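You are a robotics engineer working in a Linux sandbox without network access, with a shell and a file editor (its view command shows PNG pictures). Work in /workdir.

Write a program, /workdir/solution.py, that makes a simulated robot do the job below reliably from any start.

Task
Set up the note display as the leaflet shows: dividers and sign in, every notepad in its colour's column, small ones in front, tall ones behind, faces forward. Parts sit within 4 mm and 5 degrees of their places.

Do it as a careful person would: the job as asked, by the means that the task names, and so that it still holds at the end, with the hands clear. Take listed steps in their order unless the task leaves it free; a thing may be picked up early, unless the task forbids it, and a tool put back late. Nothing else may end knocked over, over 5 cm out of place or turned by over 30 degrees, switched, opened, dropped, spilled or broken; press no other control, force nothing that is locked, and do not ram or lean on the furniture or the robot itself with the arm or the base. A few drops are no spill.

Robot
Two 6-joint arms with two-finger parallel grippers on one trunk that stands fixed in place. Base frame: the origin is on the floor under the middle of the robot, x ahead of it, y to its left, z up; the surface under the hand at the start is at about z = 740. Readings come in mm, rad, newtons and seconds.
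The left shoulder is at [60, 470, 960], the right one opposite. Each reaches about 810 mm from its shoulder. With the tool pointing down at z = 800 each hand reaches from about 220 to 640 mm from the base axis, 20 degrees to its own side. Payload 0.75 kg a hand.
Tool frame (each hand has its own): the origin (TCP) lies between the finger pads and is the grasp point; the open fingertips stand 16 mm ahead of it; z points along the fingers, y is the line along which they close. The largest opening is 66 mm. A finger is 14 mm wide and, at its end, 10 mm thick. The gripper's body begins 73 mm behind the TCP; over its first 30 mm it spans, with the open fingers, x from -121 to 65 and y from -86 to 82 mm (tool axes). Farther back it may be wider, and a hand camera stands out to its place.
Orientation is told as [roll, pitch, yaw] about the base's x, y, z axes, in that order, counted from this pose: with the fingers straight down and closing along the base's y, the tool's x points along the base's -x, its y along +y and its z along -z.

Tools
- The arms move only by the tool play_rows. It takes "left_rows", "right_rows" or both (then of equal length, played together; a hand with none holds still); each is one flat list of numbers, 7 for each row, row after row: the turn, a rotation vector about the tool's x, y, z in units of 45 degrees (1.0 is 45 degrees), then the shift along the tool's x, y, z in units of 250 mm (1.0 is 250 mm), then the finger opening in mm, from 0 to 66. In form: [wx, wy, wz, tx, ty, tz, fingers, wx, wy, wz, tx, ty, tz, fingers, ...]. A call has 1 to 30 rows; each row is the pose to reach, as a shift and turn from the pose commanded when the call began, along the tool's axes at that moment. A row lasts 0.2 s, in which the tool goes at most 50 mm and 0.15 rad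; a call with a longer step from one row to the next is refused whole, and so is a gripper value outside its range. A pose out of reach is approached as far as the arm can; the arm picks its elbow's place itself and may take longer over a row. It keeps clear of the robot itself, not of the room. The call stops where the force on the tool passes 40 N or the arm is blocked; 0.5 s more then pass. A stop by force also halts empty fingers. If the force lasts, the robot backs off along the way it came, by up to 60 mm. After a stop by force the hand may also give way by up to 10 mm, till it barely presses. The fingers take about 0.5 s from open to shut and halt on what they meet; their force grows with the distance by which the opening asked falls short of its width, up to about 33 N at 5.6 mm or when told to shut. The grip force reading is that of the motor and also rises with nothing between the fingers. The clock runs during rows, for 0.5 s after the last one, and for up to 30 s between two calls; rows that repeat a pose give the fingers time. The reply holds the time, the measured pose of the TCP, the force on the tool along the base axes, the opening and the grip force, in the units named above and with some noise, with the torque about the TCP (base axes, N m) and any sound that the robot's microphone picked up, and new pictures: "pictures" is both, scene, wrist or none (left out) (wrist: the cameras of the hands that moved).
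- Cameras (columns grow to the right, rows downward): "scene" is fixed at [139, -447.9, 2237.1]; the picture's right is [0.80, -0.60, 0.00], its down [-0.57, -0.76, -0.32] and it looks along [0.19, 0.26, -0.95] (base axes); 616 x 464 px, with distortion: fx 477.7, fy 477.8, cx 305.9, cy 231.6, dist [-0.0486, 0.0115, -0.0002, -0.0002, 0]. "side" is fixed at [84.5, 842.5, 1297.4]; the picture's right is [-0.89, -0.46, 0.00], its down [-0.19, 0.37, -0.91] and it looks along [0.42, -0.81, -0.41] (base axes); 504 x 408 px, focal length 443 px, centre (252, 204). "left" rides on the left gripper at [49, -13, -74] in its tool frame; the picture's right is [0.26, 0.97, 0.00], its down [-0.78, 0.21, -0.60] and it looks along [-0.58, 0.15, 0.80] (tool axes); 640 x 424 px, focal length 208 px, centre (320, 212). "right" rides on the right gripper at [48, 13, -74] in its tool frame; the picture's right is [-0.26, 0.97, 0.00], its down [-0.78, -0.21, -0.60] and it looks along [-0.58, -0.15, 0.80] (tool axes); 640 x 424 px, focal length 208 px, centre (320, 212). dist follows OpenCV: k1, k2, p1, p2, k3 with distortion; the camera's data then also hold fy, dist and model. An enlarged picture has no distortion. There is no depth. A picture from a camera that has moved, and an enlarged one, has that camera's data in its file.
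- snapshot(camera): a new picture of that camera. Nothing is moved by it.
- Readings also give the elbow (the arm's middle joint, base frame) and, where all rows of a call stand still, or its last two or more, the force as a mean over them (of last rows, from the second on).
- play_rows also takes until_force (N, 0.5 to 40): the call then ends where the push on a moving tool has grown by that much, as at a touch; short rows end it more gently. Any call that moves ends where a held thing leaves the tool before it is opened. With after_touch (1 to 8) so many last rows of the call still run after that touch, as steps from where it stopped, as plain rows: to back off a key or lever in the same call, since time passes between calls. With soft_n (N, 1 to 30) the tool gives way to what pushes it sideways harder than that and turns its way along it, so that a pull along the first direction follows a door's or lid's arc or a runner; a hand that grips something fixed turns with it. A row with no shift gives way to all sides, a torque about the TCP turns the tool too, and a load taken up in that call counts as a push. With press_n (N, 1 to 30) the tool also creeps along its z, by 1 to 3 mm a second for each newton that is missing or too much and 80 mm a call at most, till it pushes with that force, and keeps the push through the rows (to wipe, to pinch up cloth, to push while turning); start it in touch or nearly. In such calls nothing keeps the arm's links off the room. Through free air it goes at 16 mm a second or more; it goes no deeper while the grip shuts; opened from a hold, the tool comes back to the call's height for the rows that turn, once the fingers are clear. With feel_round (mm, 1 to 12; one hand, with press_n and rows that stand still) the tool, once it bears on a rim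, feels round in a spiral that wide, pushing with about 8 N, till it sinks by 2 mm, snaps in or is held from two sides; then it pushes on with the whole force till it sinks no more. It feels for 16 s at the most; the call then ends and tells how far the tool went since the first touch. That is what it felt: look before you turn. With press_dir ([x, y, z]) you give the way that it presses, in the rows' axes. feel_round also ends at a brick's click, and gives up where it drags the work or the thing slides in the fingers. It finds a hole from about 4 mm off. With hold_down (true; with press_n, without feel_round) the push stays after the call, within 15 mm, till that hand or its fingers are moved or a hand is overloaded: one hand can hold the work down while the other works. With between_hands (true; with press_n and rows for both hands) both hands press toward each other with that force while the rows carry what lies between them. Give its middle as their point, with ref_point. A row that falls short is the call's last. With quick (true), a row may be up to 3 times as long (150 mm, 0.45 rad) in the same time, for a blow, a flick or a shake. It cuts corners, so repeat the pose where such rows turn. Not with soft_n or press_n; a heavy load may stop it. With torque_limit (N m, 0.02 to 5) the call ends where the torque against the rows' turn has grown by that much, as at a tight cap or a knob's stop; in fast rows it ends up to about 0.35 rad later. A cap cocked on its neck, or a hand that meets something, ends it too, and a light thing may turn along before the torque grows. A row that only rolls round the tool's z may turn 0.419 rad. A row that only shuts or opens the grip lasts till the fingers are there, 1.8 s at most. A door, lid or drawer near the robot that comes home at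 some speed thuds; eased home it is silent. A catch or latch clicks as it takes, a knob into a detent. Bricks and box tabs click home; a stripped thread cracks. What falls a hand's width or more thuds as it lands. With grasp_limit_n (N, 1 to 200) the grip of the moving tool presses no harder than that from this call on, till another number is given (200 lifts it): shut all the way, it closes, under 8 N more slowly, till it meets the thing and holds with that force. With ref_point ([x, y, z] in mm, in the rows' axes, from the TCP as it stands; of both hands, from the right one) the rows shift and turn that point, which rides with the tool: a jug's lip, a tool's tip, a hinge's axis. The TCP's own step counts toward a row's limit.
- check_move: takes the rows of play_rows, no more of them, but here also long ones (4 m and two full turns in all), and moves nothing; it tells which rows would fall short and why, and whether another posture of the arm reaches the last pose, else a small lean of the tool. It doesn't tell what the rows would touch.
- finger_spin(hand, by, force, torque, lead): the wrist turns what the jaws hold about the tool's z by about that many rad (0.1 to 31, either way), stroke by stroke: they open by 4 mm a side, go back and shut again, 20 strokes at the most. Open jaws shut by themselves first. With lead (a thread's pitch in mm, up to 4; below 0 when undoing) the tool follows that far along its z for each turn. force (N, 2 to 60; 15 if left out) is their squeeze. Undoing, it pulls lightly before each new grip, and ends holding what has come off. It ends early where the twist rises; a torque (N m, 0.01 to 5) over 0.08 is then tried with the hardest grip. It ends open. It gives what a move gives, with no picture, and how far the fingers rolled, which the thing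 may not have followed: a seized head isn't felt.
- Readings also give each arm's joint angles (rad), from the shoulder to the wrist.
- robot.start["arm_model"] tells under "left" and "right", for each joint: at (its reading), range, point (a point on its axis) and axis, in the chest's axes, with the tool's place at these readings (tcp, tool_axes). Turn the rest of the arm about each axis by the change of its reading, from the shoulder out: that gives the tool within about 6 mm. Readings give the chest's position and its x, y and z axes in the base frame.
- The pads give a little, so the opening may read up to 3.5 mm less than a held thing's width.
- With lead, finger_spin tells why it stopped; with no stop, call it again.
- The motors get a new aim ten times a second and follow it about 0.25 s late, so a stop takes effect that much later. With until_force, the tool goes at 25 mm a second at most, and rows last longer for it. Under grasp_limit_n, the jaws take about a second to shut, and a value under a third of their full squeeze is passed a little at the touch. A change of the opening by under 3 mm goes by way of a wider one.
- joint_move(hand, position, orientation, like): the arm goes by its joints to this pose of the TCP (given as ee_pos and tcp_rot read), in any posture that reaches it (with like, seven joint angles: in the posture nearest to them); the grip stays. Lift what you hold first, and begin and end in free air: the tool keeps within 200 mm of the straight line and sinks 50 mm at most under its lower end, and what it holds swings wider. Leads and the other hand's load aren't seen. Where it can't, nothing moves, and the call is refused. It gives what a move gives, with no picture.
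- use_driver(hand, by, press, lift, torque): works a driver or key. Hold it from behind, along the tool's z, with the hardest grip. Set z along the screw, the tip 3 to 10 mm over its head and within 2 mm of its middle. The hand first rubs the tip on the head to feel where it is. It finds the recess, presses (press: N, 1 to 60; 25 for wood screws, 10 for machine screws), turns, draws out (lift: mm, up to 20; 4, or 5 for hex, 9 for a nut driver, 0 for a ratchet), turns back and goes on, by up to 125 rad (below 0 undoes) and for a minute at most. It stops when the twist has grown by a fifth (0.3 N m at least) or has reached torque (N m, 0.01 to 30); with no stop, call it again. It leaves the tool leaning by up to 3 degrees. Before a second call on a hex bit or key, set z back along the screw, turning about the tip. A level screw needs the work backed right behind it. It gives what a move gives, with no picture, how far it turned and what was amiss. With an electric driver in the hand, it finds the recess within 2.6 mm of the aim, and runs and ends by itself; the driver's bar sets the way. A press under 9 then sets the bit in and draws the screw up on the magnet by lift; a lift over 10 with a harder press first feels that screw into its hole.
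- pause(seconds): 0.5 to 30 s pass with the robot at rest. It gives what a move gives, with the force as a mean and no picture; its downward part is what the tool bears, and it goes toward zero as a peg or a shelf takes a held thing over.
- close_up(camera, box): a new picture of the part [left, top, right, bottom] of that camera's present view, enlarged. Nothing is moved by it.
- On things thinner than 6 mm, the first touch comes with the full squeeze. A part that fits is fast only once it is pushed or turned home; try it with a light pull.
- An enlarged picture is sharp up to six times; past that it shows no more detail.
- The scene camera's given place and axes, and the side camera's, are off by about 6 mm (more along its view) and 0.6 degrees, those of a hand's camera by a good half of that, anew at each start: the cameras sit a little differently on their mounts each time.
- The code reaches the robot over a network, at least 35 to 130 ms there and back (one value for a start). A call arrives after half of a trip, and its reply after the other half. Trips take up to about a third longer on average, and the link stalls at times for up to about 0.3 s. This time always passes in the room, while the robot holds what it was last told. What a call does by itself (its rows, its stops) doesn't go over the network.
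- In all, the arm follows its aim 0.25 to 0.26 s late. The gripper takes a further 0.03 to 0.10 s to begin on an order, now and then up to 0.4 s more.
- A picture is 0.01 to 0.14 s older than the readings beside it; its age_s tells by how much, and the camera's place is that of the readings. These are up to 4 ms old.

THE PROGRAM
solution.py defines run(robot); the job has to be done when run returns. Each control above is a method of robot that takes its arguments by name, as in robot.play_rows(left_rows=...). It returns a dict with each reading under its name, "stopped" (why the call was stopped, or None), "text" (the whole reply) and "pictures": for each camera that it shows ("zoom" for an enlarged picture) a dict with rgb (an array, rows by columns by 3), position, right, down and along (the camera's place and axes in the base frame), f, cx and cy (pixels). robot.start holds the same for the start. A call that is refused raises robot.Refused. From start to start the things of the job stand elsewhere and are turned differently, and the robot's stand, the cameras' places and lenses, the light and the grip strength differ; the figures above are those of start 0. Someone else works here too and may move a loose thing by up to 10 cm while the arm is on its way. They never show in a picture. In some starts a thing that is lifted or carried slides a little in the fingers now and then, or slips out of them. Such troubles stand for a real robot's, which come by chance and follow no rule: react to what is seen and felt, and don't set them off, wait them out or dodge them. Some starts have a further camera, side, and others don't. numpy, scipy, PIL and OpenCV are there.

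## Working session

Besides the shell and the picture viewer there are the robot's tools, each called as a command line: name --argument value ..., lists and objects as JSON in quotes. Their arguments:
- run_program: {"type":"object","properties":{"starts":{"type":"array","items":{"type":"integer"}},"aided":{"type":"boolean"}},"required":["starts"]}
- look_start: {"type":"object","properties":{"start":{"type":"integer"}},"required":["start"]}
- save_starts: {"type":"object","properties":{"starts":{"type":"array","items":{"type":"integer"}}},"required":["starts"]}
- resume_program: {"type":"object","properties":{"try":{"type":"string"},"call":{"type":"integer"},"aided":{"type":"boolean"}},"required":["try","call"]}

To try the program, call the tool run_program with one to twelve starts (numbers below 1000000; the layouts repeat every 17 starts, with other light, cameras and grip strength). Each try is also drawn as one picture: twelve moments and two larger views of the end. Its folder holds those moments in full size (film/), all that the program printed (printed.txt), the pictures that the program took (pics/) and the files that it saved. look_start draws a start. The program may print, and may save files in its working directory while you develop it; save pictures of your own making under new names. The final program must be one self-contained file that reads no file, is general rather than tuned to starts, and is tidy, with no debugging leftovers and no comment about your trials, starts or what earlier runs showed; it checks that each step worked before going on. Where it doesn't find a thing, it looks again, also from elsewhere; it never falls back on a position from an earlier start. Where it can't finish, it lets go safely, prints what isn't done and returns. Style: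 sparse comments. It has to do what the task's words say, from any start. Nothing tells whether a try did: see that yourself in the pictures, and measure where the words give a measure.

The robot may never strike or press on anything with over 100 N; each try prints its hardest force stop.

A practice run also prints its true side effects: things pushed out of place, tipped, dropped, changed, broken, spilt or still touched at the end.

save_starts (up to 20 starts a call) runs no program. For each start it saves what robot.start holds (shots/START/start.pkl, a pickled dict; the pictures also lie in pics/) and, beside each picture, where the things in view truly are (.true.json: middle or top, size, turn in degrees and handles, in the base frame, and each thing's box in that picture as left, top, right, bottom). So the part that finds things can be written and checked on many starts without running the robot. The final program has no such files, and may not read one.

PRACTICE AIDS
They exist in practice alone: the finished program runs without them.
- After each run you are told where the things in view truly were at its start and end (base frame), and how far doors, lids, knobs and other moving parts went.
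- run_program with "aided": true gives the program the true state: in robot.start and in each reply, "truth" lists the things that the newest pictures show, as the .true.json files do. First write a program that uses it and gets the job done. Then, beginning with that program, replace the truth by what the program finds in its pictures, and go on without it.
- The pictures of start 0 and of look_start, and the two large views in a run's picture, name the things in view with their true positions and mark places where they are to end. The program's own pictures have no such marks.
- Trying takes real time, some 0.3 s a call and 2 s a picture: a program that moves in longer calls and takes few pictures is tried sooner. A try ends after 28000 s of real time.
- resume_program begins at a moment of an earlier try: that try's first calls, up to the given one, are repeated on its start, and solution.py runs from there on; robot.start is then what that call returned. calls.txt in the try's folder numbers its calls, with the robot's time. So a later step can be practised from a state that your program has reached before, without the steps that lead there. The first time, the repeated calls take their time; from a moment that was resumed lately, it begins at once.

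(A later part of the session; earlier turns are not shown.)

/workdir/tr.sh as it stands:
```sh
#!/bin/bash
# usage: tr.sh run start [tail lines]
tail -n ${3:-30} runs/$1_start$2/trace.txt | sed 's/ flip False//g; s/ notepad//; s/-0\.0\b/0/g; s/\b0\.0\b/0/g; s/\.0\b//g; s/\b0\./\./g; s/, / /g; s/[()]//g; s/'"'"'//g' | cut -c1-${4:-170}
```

```bash
cd /workdir; cp final_v1.py solution.py; for s in 73 850021; do echo == $s; ./tr.sh 050 $s 1000 150 | awk '/^RACKS/{print} /^PLAN/{p=1} /^CLOSED/{print; p=0} /^(TROUBLE|STOPPED)/{p=1} p' | grep -vE '^  (route|settled|clear|post|  rated)' | head -48; done
```

```text
== 73
RACKS [0 0 .9 382.4 131.6 740] [0 0 2.7 400.9 -399 740] [0 0 -98.7 444.5 -564.9 740] [0 0 91.3 386.6 240.8 740]
PLAN divider 1.14 |r tilt 25 lean 0 roll -1 th 4.8 at [0 8 77] [0 1.5]
  arrived right [0 .5 .3 1.9 0 1.2] [-.2 0 2.2 0 .5 0]
  look right .81 [.9 2.5 -.3 9.3 -2 1.6] [.76 [0 .2 .2 -.3 0 0] T[-.3 -.2 0]] 9
  look right .79 [-.1 0 -.1 .3 .4 .1] [.74 [0 -.1 .1 .1 0 0] T[-.3 -.3 .1]] 10
CLOSED divider 4.3 33.1 [.2 0 0 .6 .3 0]
PLAN divider 1.38 |r tilt 25 lean 0 roll -1 th 4.8 at [0 8 77] [0 1.5]
  arrived left [.2 0 -.3 .2 .9 .6] [.5 -.4 2 .5 1.3 -.8]
  arrived right [-.3 -.1 -.3 -1.7 2.1 -.4] [-.3 0 2.2 .1 .5 -.2]
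  look right .76 [.1 0 .1 .5 0 .4] [.77 [0 .2 .1 -.2 .1 .1] T[.4 .5 .1]] 28
CLOSED divider 4.1 32.5 [-.1 .1 -.2 1.2 .2 1]
PLAN divider .63 |r tilt 15 lean 0 roll -1 th 4.8 at [0 8 77] [0 1.5]
  arrived left [0 -.3 0 -.9 -.2 .2] [.5 -.4 2 .5 1.3 -.8]
  arrived right [0 0 -.2 .6 1.3 1.1] [-.3 .1 2 .1 .7 -.3]
  wider right [.62 .62 .62]
  look right .65 [-.2 .1 .4 1 -.6 -.8] [.79 [0 .5 0 -.1 -.1 0] T[-.4 .1 0]] 48
CLOSED divider 4.3 33 [-.3 .1 0 .7 .2 .8]
== 850021
RACKS [0 0 -1.3 409.1 168.8 740] [0 0 6.1 411.8 -350.9 740] [0 0 -62.7 481.2 -512.2 740] [0 0 92.3 368.5 285.5 740]
PLAN divider 1.1 |r tilt 40 lean 0 roll -1 th 4.8 at [0 8 77] [0 1.5]
  arrived right [-.2 -.4 -.4 -2.2 .8 -1.4] [-.3 .1 2.2 1.1 .5 -1.6]
  look right .79 [-1.4 3.7 .5 14 1 -3.5] [.8 [0 -.1 .1 .1 .1 0] T[1.7 -.1 0]] 9
  look right .76 [-.2 -.2 -.1 -.5 -.2 .7] [.71 [0 0 0 .2 .1 0] T[1.5 -.4 0]] 10
CLOSED divider 4.3 30.9 [0 -.2 0 .8 .2 -.1]
PLAN divider .96 |r tilt 30 lean 0 roll -1 th 4.8 at [0 8 77] [0 1.5]
  arrived left [.1 -.1 .1 1.2 -2.2 -.6] [.5 -.4 2 .4 1.3 -.8]
  arrived right [-.3 -.1 -.4 -.6 3.8 -.5] [-.3 .2 2 .7 .6 -1.2]
  wider right [.6 .6 .6]
  look right .63 [-.1 .1 -.2 -1.1 -.1 -.3] [.76 [0 -6.3 -.2 2.5 -.1 0] T[-.5 -.3 -.3]] 28
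  wider right [.59 .59 .59]
  look right .62 [.1 0 .1 -.4 .9 -.1] [.76 [0 .1 -.1 -1.3 .1 0] T[-.6 0 -.5]] 29
CLOSED divider 4 30.9 [-.1 -.1 .1 1.7 1.4 .5]
TROUBLE the divider has slid in the fingers [0 65.6 31.5 4] [471.2 -92.9 857.2] call 156
PLAN divider .3 |r tilt 30 lean -1 roll -1 th 4.3 at [-2 -4 77] [0 1.5]
  arrived left [.1 .2 -.4 -.5 .5 .8] [.5 -.4 2 .4 1.3 -.7]
  arrived right [-.3 -.2 .1 -2.7 -.8 -2.4] [.9 .5 1.3 -.4 1 1.1]
  arrived left [.1 .4 0 4 -.6 -.4] [.7 .1 2.1 1.2 .4 -1.4]
  look left .73 [.1 -.1 .1 -1.3 -.7 -.1] [] 35
  look right .78 [-.2 0 .1 -.3 .6 -2.3] [.86 [-.2 .4 -.3 -.1 .6 .2] T[.5 -.4 -.5]] 36
  look left .74 [-.1 0 -.1 .6 -.2 .5] [.75 [-.2 .4 -.3 -.1 .6 .2] T[.5 -.4 -.5]] 37
INHAND 31 [.1 -.2 -.5 .9 .4 -.2]
  wider right [.64 .65 .65]
  look right .65 [.1 -.2 0 -1.4 .9 .7] [.86 [-.1 -.1 -.1 -.2 -.5 1.7] T[.1 .2 .6]] 38
  look left .74 [.1 .3 -.2 .9 -.1 .6] [.78 [-.1 -.1 -.1 -.2 -.5 1.7] T[.1 .2 .6]] 39
  DOWN 76.4 83.06 [.8 0 .2 -1.2 -.8 82.3]
  look right .8 [-.1 .4 .1 1.1 -1.1 .1] [.86 [.2 0 .1 .3 .4 -1.7] T[.8 -.1 .1]] 40
  look left .75 [0 0 .1 1.4 -.4 .4] [.79 [.2 0 .1 .3 .4 -1.7] T[.8 -.1 .1]] 41
BLOCKED divider 0 83.4 80.48 [.7 .1 .3 0 -1.9 79.9]
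  DOWN 76.4 73.47 [.2 .1 .1 .1 -3.8 73.3]
  look right .79 [-.1 .2 0 .2 .1 -.1] [.86 [.1 0 0 .1 .1 -.4] T[.1 -.2 0]] 42
  look left .75 [0 0 0 .3 0 .2] [.78 [.1 0 0 .1 .1 -.4] T[.1 -.2 0]] 43
SLID IN 72.93
  look right .79 [0 0 .1 -.1 -.1 -.7] [.83 [0 .1 .1 -.2 0 .2] T[.6 -.6 .1]] 44
  look left .74 [0 .1 0 .3 0 .2] [.78 [0 .1 .1 -.2 0 .2] T[.6 -.6 .1]] 45
  DOWN 51.8 51.55 [-.6 -.2 0 .6 -3 51.7]
  look right .78 [0 0 0 .1 0 -.1] [.85 [.1 0 0 0 -.2 -.4] T[0 -.7 -.4]] 46
  look left .74 [0 .1 0 .3 0 .3] [.78 [.1 0 0 0 -.2 -.4] T[0 -.7 -.4]] 47
  DOWN 31.9 31.61 [-.9 -.8 0 .7 -6.3 31.2]
  look right .81 [0 0 0 -.6 .4 0] [.85 [.1 0 -.2 .1 .3 .2] T[.6 0 .1]] 48
  look left .72 [0 .1 -.1 .3 -.1 .1] [.76 [.1 0 -.2 .1 .3 .2] T[.6 0 .1]] 49
  DOWN 14.5 13.53 [-.3 -.5 -.2 .7 .1 13.2]
  DOWN 1.5 1.78 [-.2 0 -.2 -.2 .3 1.8]
  look right .78 [.1 -.2 0 .3 -.1 0] [.84 [.1 -.2 0 .3 .1 -.3] T[-.4 -.1 -.4]] 50
  look left .71 [0 .1 0 .4 -.1 .5] [.73 [.1 -.2 0 .3 .1 -.3] T[-.4 -.1 -.4]] 51
RELEASE [.1 -.3 -.2 .4 .3 1.4]
  look right .81 [0 0 0 -.2 -.1 -.4] [.84 [-.1 -.3 -.4 .5 -.1 -.2] T[.4 -.2 0]] 52
```

```bash
cd /workdir; ls; md5sum solution.py final_v1.py; wc -l src/*.py
```

```text
D.pkl
G.pkl
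G2.pkl
__pycache__
arr.py
ba2.py
build.sh
chk.py
dev.py
dr.py
dr2.py
ds.py
dv.sh
ev.sh
final_v1.py
fm.sh
keep37
lo.py
mont.py
pics
pl.py
plt.py
rec006.pkl
rl.py
rp.py
runs
shots
sim.py
sim2.py
sim3.py
solution.py
src
src_v1
src_v10
src_v2
src_v3
src_v4
src_v5
src_v6
src_v7
src_v8
src_v9
start0
tf.sh
tidy.py
tr.sh
v
vw.py
c879f1d249f0d0ecf7b92aa80b12b10c  solution.py
c879f1d249f0d0ecf7b92aa80b12b10c  final_v1.py
   177 src/a_geom.py
    82 src/b_model.py
    29 src/b_model_param.py
   137 src/c_search.py
   367 src/c_vision.py
   100 src/d_kin.py
   290 src/e_arm.py
   333 src/f_world.py
   317 src/g_plan.py
   467 src/h_job.py
    31 src/t_base.py
    11 src/t_div.py
    64 src/t_drop.py
    47 src/t_drop2.py
    47 src/t_drop3.py
    25 src/t_exp.py
    46 src/t_exp2.py
    46 src/t_exp3.py
    15 src/t_giveup.py
    22 src/t_lean.py
    21 src/t_rack.py
   205 src/t_scan.py
     6 src/t_short.py
     8 src/t_sign.py
    46 src/t_test1.py
    32 src/t_test2.py
    41 src/x_base.py
    84 src/y_dev.py
  3096 total
```

```bash
cd /workdir; cat src/b_model.py; cat runs/050_start850021/trace.txt | cut -c1-220 | head -150
```

```text
# ---------------------------------------------------------------- the things
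# A part's frame: origin in the middle of its lower edge, x through it (its face looks along -x), z up.

TABLE = 740.
PITCH = 88.1
TIP = 17.4
ROWS = {'tall': (29.8, 50.), 'square': (-10.2, 30.), 'small': (-50.2, 10.)}
# The top of the paper, and x and z of the header card's lower and upper edge.
BLOCKS = {'tall': 101.6, 'square': 76.7, 'small': 51.7}
HEADERS = {'tall': ((5.1, 103.8), (5.1, 132.1)), 'square': ((1, 79), (2.6, 100.2)), 'small': ((1, 54.1), (2.6, 75.3))}
# The heights above its place at which a part's lower edge meets the first and the last rim on its way down.
MOUTHS = {'tall': (70, 19), 'square': (70, 19), 'small': (60, 19.3), 'divider': (83.4, 21.5), 'sign': (17.3, 17.3)}
# The turns that leave a part's main plate as it is.
HALF_TURNS = [(180, 0, 0), (0, 180, 0), (0, 0, 180)]
SYMMETRIES = {'tall': HALF_TURNS, 'square': HALF_TURNS + [(90, 0, 0), (-90, 0, 0)], 'small': HALF_TURNS, 'sign': HALF_TURNS}
COLOURS = ('yellow', 'blue', 'green', 'pink')
# The sides of the display on which the racks are looked for: ranges of x and y from its middle, and turns.
RACK_SIDES = (((-160, 60), (220, 320), range(-12, 13, 3)), ((-160, 60), (-320, -220), range(-12, 13, 3)),
              ((-190, 150), (-490, -320), range(-142, -37, 4)), ((-160, 80), (320, 490), range(45, 136, 3)))


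def display_shape():
    inner, outer = 173.2, 179.4
    solids = [box((-76, -69.7), (-outer, outer), (0, 31.7), 'case'), box((68, 74.3), (-outer, outer), (0, 172.1), 'case'),
              box((-69.7, 68), (-inner, inner), (0, 10.2), 'floor'), box((79.9, 85), (-106.8, 106.8), (144.2, 172.1), 'case'),
              box((-76.3, -76), (-inner, inner), (5, 28.7), 'label', False)]
    wall = ((-69.7, 0), (-69.7, 39.5), (20.4, 91.4), (68, 107), (68, 0))
    for k in (-1, 1):
        solids.append(Solid([(x, k * y, z) for x, z in wall for y in (inner, outer)], 'case'))
        solids.append(box((74.3, 79.9), (k * 101, k * 106.8), (144.2, 172.1), 'case'))
    for c in range(4):
        y = (inner - c * PITCH, inner - c * PITCH - 82.1)
        for x, h in (((-69.7, -56.8), 29.3), ((-43.7, -16.8), 49.1), ((-3.7, 23.2), 69), ((36.3, 68), 93.6)):
            solids.append(box(x, y, (10.2, h), 'case'))
        solids += [box((-16.8, -3.7), y, (10.2, 29.8), 'floor'), box((23.2, 36.3), y, (10.2, 49.9), 'floor')]
    return Shape(solids)


def pad_shape(kind):
    return Shape([box((-4.55, 4.55), (-38, 38), (1, BLOCKS[kind]), 'paper'),
                  Solid([(x + d, y, z) for x, z in HEADERS[kind] for d in (-.2, .2) for y in (-39.7, 39.7)], 'white'),
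                  box((4.55, 4.6), (-38, 38), (.2 * BLOCKS[kind], BLOCKS[kind]), 'white', False)])


def finger_shape(k):
    blade = [(x, k * y, 16) for x in (-5, 5) for y in (-.1, 1.7)] + [(x, k * y, -36) for x in (-23, 16) for y in (5, 27)]
    root = [(x, k * y, z) for z, xs, ys in ((-34, (-25, 20), (3.5, 26)), (-45, (-31, 27), (4, 29)), (-74, (-31, 28), (6, 29)))
            for x in xs for y in ys]
    return Shape([Solid(blade, 'finger'), Solid(root, 'mask', False)])


SHAPES = {kind: pad_shape(kind) for kind in ROWS}
SHAPES.update({
    'display': display_shape(),
    'divider': Shape([Solid([(x, y, z) for x in (-2.4, 2.4) for y, z in
                             ((-68.2, 0), (-68.2, 45.1), (11.1, 104.1), (67.6, 116.7), (67.6, 0))], 'white')]),
    'sign': Shape([box((-2, 2), (-99.6, 99.6), (0, 84.2), 'white'), box((-2.1, -2), (-99.6, 99.6), (0, 84.2), 'print', False)]),
    'pad rack': Shape([box((-117.9, 122.2), (-47.9, 47.9), (0, 23.3), 'rack')]
                      + [box((x - 7, x + 7), (-41.6, 41.6), (22.3, 23.35), 'hole') for x in range(-100, 101, 40)]),
    'divider rack': Shape([box((-42.9, 42.9), (-76, 79), (0, 21), 'rack')]),
    'sign rack': Shape([box((-24.9, 24.9), (-109.9, 109.9), (0, 19.3), 'rack')]),
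})

# What a finger touches with is thicker at the tip than what the camera sees of it.
REACHING = {k: Shape(finger_shape(k).solids + [box((-7, 7), (0, 9.3 * k), (-2, TIP), 'mask')]) for k in (-1, 1)}
STAND = Shape([box((-200, 205), (-600, 600), (700, 850), 'mask')], 40.)
LINK = Shape([box((-38, 38), (-38, 38), (-20, 320), 'mask', False)], 8.)

# The table top, the wall and the leaflet, in the display's frame.
ROOM = [Shape([solid], 40.) for solid in (
    box((-225, 450), (-540, 900), (-30, 0), 'wood'), box((-600, 450), (-600, -545), (0, 700), 'mask'),
    Solid([(x, y, z) for x, z in ((130, 0), (280, 330), (320, 0)) for y in (170, 740)], 'mask'))]


def hand_shape(side):
    """The gripper's body in the tool frame: rail, motor, wrist, the large block with its bracket and the camera."""
    return Shape([box(x, y, z, 'mask', False) for x, y, z in (
        ((-22, 17), (-77, 77), (-99, -74)), ((-39, 28), (-40, 40), (-130, -92)), ((-35, 35), (-32, 32), (-225, -130)),
        ((-122, -69), (-27, 27), (-135, -85)), ((-69, -39), (-22, 22), (-125, -92)),
        ((37, 63), (side * 13 - 10, side * 13 + 10), (-87, -61)))])
colours tall ['blue', 'pink', 'green', 'yellow'] 0.97
colours square ['green', 'yellow', 'pink', 'blue'] 1.0
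colours small ['pink', 'blue', 'yellow', 'green'] 0.78
survey [472.4, -93.5, 740.0] ['pink', 'blue', 'green', 'yellow', 'blue', 'pink', 'yellow', 'green', 'pink', 'blue', 'green', 'yellow']
mount left 0.86 [-32.0, -25.0, 72.0, 50.1, -14.6, -73.4] 1
mount left 0.84 [-32.5, -25.4, 71.9, 50.7, -14.8, -72.8] 2
empty 23.2 0.0
empty 0.0 8.0
empty 23.8 0.0
empty 0.1 8.2
empty 24.2 0.1
mount right 0.81 [-26.9, -33.8, 99.8, 52.3, 15.2, -68.2] 3
mount right 0.5 [-25.5, -35.4, 100.6, 51.4, 18.9, -66.9] 4
empty 23.9 0.0
empty 0.2 8.1
empty 23.5 0.0
empty 0.1 7.9
empty 24.1 0.2
  post left 1.49 [396.2, -53.8, 757.0] [311.2, -22.8, 888.0]
  route left 3.0 0 3.0 2 [25.0, 25.0]
  arrived left [-0.1, 0.2, 0.2, 0.6, 0.8, 1.3] [1.2, 0.6, 1.4, -0.6, 0.9, 1.2]
  look left 0.79 [1.5, 0.9, 4.0, 8.4, -13.6, -4.8] [] 5
labels ['yellow', 'blue', 'green', 'pink'] 0.99 6
  route left 3.0 0 3.0 2 [25.0, 25.0]
  arrived left [0.1, 0.1, 0.1, -0.0, -0.2, 1.3] [0.5, -0.4, 2.0, 0.4, 1.3, -0.7]
  post right 1.34 [396.5, -133.8, 757.0] [306.4, -141.7, 888.0]
  route right 3.0 0 3.0 2 [25.0, 25.0]
  arrived right [-0.0, 0.1, 0.1, 1.1, 0.5, 0.9] [1.1, 0.2, 2.0, -0.7, 0.8, 1.6]
  look right 0.79 [-2.4, -1.1, -0.8, 7.6, 8.6, -11.5] [] 7
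labels ['yellow', 'blue', 'green', 'pink'] 1.0 8
  route right 3.0 0 3.0 2 [25.0, 25.0]
  arrived right [0.1, -0.0, 0.2, 0.9, 0.9, 0.2] [0.5, -0.4, 2.0, 0.4, 1.3, -0.8]
RACKS [0.0, 0.0, -1.3, 409.1, 168.8, 740.0] [0.0, 0.0, 6.1, 411.8, -350.9, 740.0] [0.0, 0.0, -62.7, 481.2, -512.2, 740.0] [0.0, 0.0, 92.3, 368.5, 285.5, 740.0]
PLAN divider 1.1 |r tilt 40 lean 0 roll -1 th 4.8 at [0, 8, 77] [0.0, 1.5]
  route right 2.0 0 2.0 2 [25.0, 22.8]
  arrived right [-0.2, -0.4, -0.4, -2.2, 0.8, -1.4] [-0.3, 0.1, 2.2, 1.1, 0.5, -1.6]
  clear 30
  look right 0.79 [-1.4, 3.7, 0.5, 14.0, 1.0, -3.5] [((0.8), [-0.0, -0.1, 0.1, 0.1, 0.1, 0.0], 'T[1.7, -0.1, 0.0]')] 9
  look right 0.76 [-0.2, -0.2, -0.1, -0.5, -0.2, 0.7] [((0.71), [0.0, -0.0, 0.0, 0.2, 0.1, 0.0], 'T[1.5, -0.4, 0.0]')] 10
  settled 0 [-0.3, -0.1, -0.0, -0.2, -0.6, 1.9]
  settled 1 [0.0, 0.4, 0.1, -0.1, 0.3, -0.2]
CLOSED divider 4.3 30.9 [-0.0, -0.2, -0.0, 0.8, 0.2, -0.1]
  wider right [(0.64), (0.66), (0.66)]
  look right 0.68 [-0.0, 0.1, -0.1, 0.3, -0.5, -1.5] [((0.48), [-0.0, -0.4, 1.0, 1.0, -0.1, 0.6], 'T[-0.6, 0.5, 0.8]')] 11
  settled 3 [-0.3, 0.6, -0.3, -2.0, 0.2, -1.1]
  settled 2 [0.2, 0.1, 0.0, -1.2, 0.3, -0.1]
  look right 0.68 [-0.0, 0.0, -0.1, 0.5, 0.1, -0.9] [((0.65), [-0.1, -1.5, -0.7, 3.7, -0.3, 0.7], 'T[-0.1, -0.4, 0.9]')] 12
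  route right -10.85 2 0.23 6 [15.7, 6.0]
  arrived right [0.2, 0.1, -0.3, 1.6, -0.3, 2.7] [1.0, 0.8, 1.0, -0.6, 1.1, 1.2]
  post left 1.35 [471.4, -5.4, 833.6] [378.2, 194.4, 968.0]
  route left 3.0 0 3.0 2 [25.0, 25.0]
  arrived left [-0.0, -0.4, -0.0, -2.8, 0.4, -1.6] [0.5, -0.1, 2.3, 1.3, 0.5, -1.6]
  look left 0.76 [-2.4, 0.7, 1.5, 8.0, 2.7, -6.1] [] 13
  look right 0.81 [-0.1, 0.1, 0.1, 1.1, 1.6, 1.4] [((0.83), [0.1, 0.4, -0.0, 0.3, 0.7, -1.5], 'T[0.0, -0.3, 0.3]')] 14
  look left 0.78 [-0.1, 0.2, -0.2, -0.0, 0.0, 0.0] [((0.77), [0.1, 0.4, -0.0, 0.3, 0.7, -1.5], 'T[0.0, -0.3, 0.3]')] 15
INHAND 30.7 [-1.3, -0.2, 0.2, 0.6, 2.3, -0.9]
  settled 2 [-0.2, 0.1, -0.4, -1.5, -2.3, -0.4]
  look right 0.8 [-0.0, -0.0, 0.2, -1.2, 0.6, -1.3] [((0.83), [-0.1, 0.0, -0.1, -0.0, 0.1, 0.4], 'T[-0.3, -0.5, 0.2]')] 16
  look left 0.79 [0.1, 0.2, -0.1, 0.8, 0.3, 0.3] [((0.78), [-0.1, 0.0, -0.1, -0.0, 0.1, 0.4], 'T[-0.3, -0.5, 0.2]')] 17
  settled 4 [-0.1, 0.1, -0.1, -1.7, -0.7, 0.4]
  DOWN 76.4 77.34 [-0.5, -0.1, 0.0, 0.8, -4.3, 77.8]
  settled 0 [0.1, -0.5, -0.0, 1.3, 0.8, -0.0]
  settled 2 [-0.2, 0.0, -0.0, 2.3, -0.5, 1.6]
  look right 0.81 [0.1, 0.1, -0.0, 0.3, -0.3, 0.9] [((0.82), [-0.1, 0.1, 0.0, -0.1, -0.1, -0.3], 'T[-0.0, 0.1, 0.2]')] 18
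  look left 0.78 [-0.0, 0.2, -0.2, 1.5, 0.1, 0.4] [((0.78), [-0.1, 0.1, 0.0, -0.1, -0.1, -0.3], 'T[-0.0, 0.1, 0.2]')] 19
  settled 4 [-0.1, 0.4, 0.2, -0.3, 0.8, 2.3]
  DOWN 51.8 53.14 [0.1, -0.2, 0.1, 0.5, -3.6, 53.1]
  settled 0 [0.2, 0.1, -0.1, 0.6, 0.6, -0.0]
  settled 1 [-0.1, 0.0, 0.1, 1.2, 0.5, 0.7]
  look right 0.82 [-0.1, 0.1, -0.0, 0.1, 0.0, 0.4] [((0.81), [0.2, -0.1, 0.0, 0.2, 0.1, -0.1], 'T[-0.2, -0.5, -0.0]')] 20
  look left 0.77 [-0.0, 0.1, -0.1, 0.8, 0.2, 0.3] [((0.77), [0.2, -0.1, 0.0, 0.2, 0.1, -0.1], 'T[-0.2, -0.5, -0.0]')] 21
  settled 3 [-0.1, 0.4, 0.2, -0.6, 0.2, 1.0]
  DOWN 31.9 28.76 [0.1, -0.2, -0.2, 0.6, -3.0, 28.8]
  settled 2 [0.3, 0.4, 0.2, 0.9, 0.6, 2.8]
  look right 0.81 [-0.1, 0.0, -0.0, 0.4, 0.1, 0.2] [((0.78), [0.0, -0.1, -0.0, 0.1, -0.0, -0.0], 'T[-0.5, -0.2, -0.0]')] 22
  look left 0.76 [0.0, 0.1, -0.1, 0.3, 0.2, 0.3] [((0.75), [0.0, -0.1, -0.0, 0.1, -0.0, -0.0], 'T[-0.5, -0.2, -0.0]')] 23
  settled 4 [0.4, 0.8, 0.2, -0.2, -0.0, 1.5]
  DOWN 14.5 14.39 [0.6, -0.7, -0.1, 1.2, -1.1, 15.0]
  DOWN 1.5 2.6 [0.2, -0.2, -0.0, -0.2, 0.1, 2.6]
  look right 0.8 [0.1, -0.1, 0.0, 0.1, -0.2, -0.2] [((0.81), [0.2, -0.3, -0.1, 0.4, 0.3, 0.1], 'T[-0.1, 0.2, -0.0]')] 24
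  look left 0.76 [-0.1, -0.0, -0.0, 0.5, -0.2, 0.2] [((0.74), [0.2, -0.3, -0.1, 0.4, 0.3, 0.1], 'T[-0.1, 0.2, -0.0]')] 25
RELEASE [0.4, -0.6, -0.3, 0.5, 0.3, 2.8]
  look right 0.8 [0.1, -0.2, -0.1, 0.2, -0.4, 0.1] [((0.84), [-0.0, -0.4, -0.3, 1.0, -0.7, -0.2], 'T[-0.6, -0.5, 0.0]')] 26
  look left 0.77 [0.0, 0.1, -0.0, 0.3, -0.0, 0.3] [((0.79), [-0.0, -0.4, -0.3, 1.0, -0.7, -0.2], 'T[-0.6, -0.5, 0.0]')] 27
PLACED divider 0.82 [-0.0, -0.4, -0.3, 1.0, -0.7, -0.2]
clock 111.6 cpu 19.37 call 125
PLAN divider 0.96 |r tilt 30 lean 0 roll -1 th 4.8 at [0, 8, 77] [0.0, 1.5]
  route left 3.0 0 3.0 2 [25.0, 25.0]
  arrived left [0.1, -0.1, 0.1, 1.2, -2.2, -0.6] [0.5, -0.4, 2.0, 0.4, 1.3, -0.8]
  route right 2.0 0 2.0 4 [17.9, 25.0]
  arrived right [-0.3, -0.1, -0.4, -0.6, 3.8, -0.5] [-0.3, 0.2, 2.0, 0.7, 0.6, -1.2]
  clear 30
  wider right [(0.6), (0.6), (0.6)]
  look right 0.63 [-0.1, 0.1, -0.2, -1.1, -0.1, -0.3] [((0.76), [0.0, -6.3, -0.2, 2.5, -0.1, 0.0], 'T[-0.5, -0.3, -0.3]')] 28
  wider right [(0.59), (0.59), (0.59)]
  look right 0.62 [0.1, -0.0, 0.1, -0.4, 0.9, -0.1] [((0.76), [0.0, 0.1, -0.1, -1.3, 0.1, 0.0], 'T[-0.6, 0.0, -0.5]')] 29
  settled 0 [0.3, -0.2, 0.0, 1.7, -0.4, 2.0]
  settled 4 [-0.3, -0.0, 0.1, 1.6, -1.0, 1.2]
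CLOSED divider 4.0 30.9 [-0.1, -0.1, 0.1, 1.7, 1.4, 0.5]
  look right 0.71 [-0.0, 0.0, 0.1, -0.3, 0.3, -0.8] [((0.65), [0.0, -1.1, -0.3, 2.1, 0.1, -0.8], 'T[-9.8, -2.8, 0.2]')] 30
  settled 1 [0.6, -0.3, -0.2, 0.5, 0.7, 0.0]
  settled 2 [-0.2, -0.4, -0.3, 0.2, -0.1, -0.1]
  look right 0.73 [0.1, -0.0, 0.1, 0.2, 0.6, -0.4] [((0.68), [0.2, -1.6, -0.1, 2.1, 0.4, -1.2], 'T[-9.6, -3.4, -1.6]')] 31
  route right -8.72 1 0.39 5 [17.4, 6.0]
  arrived right [0.1, 0.5, -0.1, 5.0, 1.1, -1.6] [0.9, 0.5, 1.3, -0.4, 1.0, 1.0]
  post left 1.42 [471.8, -93.5, 833.6] [397.8, 65.3, 946.9]
  route left 3.0 0 3.0 2 [25.0, 25.0]
  arrived left [-0.1, -0.3, 0.1, -0.5, -0.1, -1.5] [0.7, 0.2, 1.9, 1.2, 0.3, -1.4]
  look left 0.75 [0.0, -0.1, 0.4, -2.7, 0.6, 0.1] [] 32
  look right 0.78 [0.1, -0.2, -0.0, 0.3, -0.1, -0.2] [((0.85), [-0.3, 1.3, 0.1, 0.1, 10.2, 0.6], 'T[-0.6, 0.5, 0.2]')] 33
  look left 0.75 [-0.1, -0.1, -0.0, 0.2, -0.1, 0.2] [((0.75), [-0.3, 1.3, 0.1, 0.1, 10.2, 0.6], 'T[-0.6, 0.5, 0.2]')] 34
INHAND 31.5 [-1.3, -0.2, 0.4, 10.5, 2.0, -6.1]
TROUBLE the divider has slid in the fingers [(0.0, 65.6), (31.5, 4.0)] [471.2, -92.9, 857.2] call 156
PLAN divider 0.3 |r tilt 30 lean -1 roll -1 th 4.3 at [-2, -4, 77] [0.0, 1.5]
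  route left 3.0 0 3.0 2 [25.0, 25.0]
  arrived left [0.1, 0.2, -0.4, -0.5, 0.5, 0.8] [0.5, -0.4, 2.0, 0.4, 1.3, -0.7]
  route right 2.0 0 2.0 2 [0.8, 6.0]
  arrived right [-0.3, -0.2, 0.1, -2.7, -0.8, -2.4] [0.9, 0.5, 1.3, -0.4, 1.0, 1.1]
  post left 1.49 [471.8, -93.5, 833.6] [378.6, 106.3, 968.0]
  route left 3.0 0 3.0 2 [25.0, 25.0]
  arrived left [0.1, 0.4, 0.0, 4.0, -0.6, -0.4] [0.7, 0.1, 2.1, 1.2, 0.4, -1.4]
  look left 0.73 [0.1, -0.1, 0.1, -1.3, -0.7, -0.1] [] 35
  look right 0.78 [-0.2, 0.0, 0.1, -0.3, 0.6, -2.3] [((0.86), [-0.2, 0.4, -0.3, -0.1, 0.6, 0.2], 'T[0.5, -0.4, -0.5]')] 36
  look left 0.74 [-0.1, -0.0, -0.1, 0.6, -0.2, 0.5] [((0.75), [-0.2, 0.4, -0.3, -0.1, 0.6, 0.2], 'T[0.5, -0.4, -0.5]')] 37
INHAND 31.0 [0.1, -0.2, -0.5, 0.9, 0.4, -0.2]
  settled 2 [-0.2, 0.1, -0.1, 0.5, -0.3, -2.2]
  wider right [(0.64), (0.65), (0.65)]
  look right 0.65 [0.1, -0.2, 0.0, -1.4, 0.9, 0.7] [((0.86), [-0.1, -0.1, -0.1, -0.2, -0.5, 1.7], 'T[0.1, 0.2, 0.6]')] 38
  look left 0.74 [0.1, 0.3, -0.2, 0.9, -0.1, 0.6] [((0.78), [-0.1, -0.1, -0.1, -0.2, -0.5, 1.7], 'T[0.1, 0.2, 0.6]')] 39
  settled 3 [0.5, 0.0, 0.3, -0.1, -0.2, -0.1]
  DOWN 76.4 83.06 [0.8, -0.0, 0.2, -1.2, -0.8, 82.3]
  look right 0.8 [-0.1, 0.4, 0.1, 1.1, -1.1, 0.1] [((0.86), [0.2, -0.0, 0.1, 0.3, 0.4, -1.7], 'T[0.8, -0.1, 0.1]')] 40
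  look left 0.75 [-0.0, 0.0, 0.1, 1.4, -0.4, 0.4] [((0.79), [0.2, -0.0, 0.1, 0.3, 0.4, -1.7], 'T[0.8, -0.1, 0.1]')] 41
BLOCKED divider 0 83.4 80.48 [0.7, 0.1, 0.3, -0.0, -1.9, 79.9]
  DOWN 76.4 73.47 [0.2, 0.1, 0.1, 0.1, -3.8, 73.3]
  look right 0.79 [-0.1, 0.2, -0.0, 0.2, 0.1, -0.1] [((0.86), [0.1, -0.0, -0.0, 0.1, 0.1, -0.4], 'T[0.1, -0.2, 0.0]')] 42
  look left 0.75 [0.0, 0.0, 0.0, 0.3, -0.0, 0.2] [((0.78), [0.1, -0.0, -0.0, 0.1, 0.1, -0.4], 'T[0.1, -0.2, 0.0]')] 43
SLID IN 72.93
  settled 0 [-0.2, 0.1, -0.2, 1.2, -0.0, -0.0]
  settled 2 [0.0, -0.3, -0.0, -0.2, 0.6, 1.8]
  look right 0.79 [0.0, 0.0, 0.1, -0.1, -0.1, -0.7] [((0.83), [-0.0, 0.1, 0.1, -0.2, -0.0, 0.2], 'T[0.6, -0.6, 0.1]')] 44
  look left 0.74 [0.0, 0.1, -0.0, 0.3, -0.0, 0.2] [((0.78), [-0.0, 0.1, 0.1, -0.2, -0.0, 0.2], 'T[0.6, -0.6, 0.1]')] 45
  settled 0 [-0.1, -0.4, -0.0, 0.2, 0.5, 0.9]
  DOWN 51.8 51.55 [-0.6, -0.2, -0.0, 0.6, -3.0, 51.7]
  settled 0 [0.2, -0.6, 0.0, -0.0, 0.6, -0.0]
  settled 1 [0.3, -0.2, 0.1, -0.8, -0.1, 2.0]
  look right 0.78 [-0.0, 0.0, -0.0, 0.1, -0.0, -0.1] [((0.85), [0.1, -0.0, 0.0, 0.0, -0.2, -0.4], 'T[-0.0, -0.7, -0.4]')] 46
  look left 0.74 [0.0, 0.1, -0.0, 0.3, 0.0, 0.3] [((0.78), [0.1, -0.0, 0.0, 0.0, -0.2, -0.4], 'T[-0.0, -0.7, -0.4]')] 47
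  settled 0 [0.3, -0.2, 0.0, -0.4, -0.1, 2.4]
  DOWN 31.9 31.61 [-0.9, -0.8, 0.0, 0.7, -6.3, 31.2]
```

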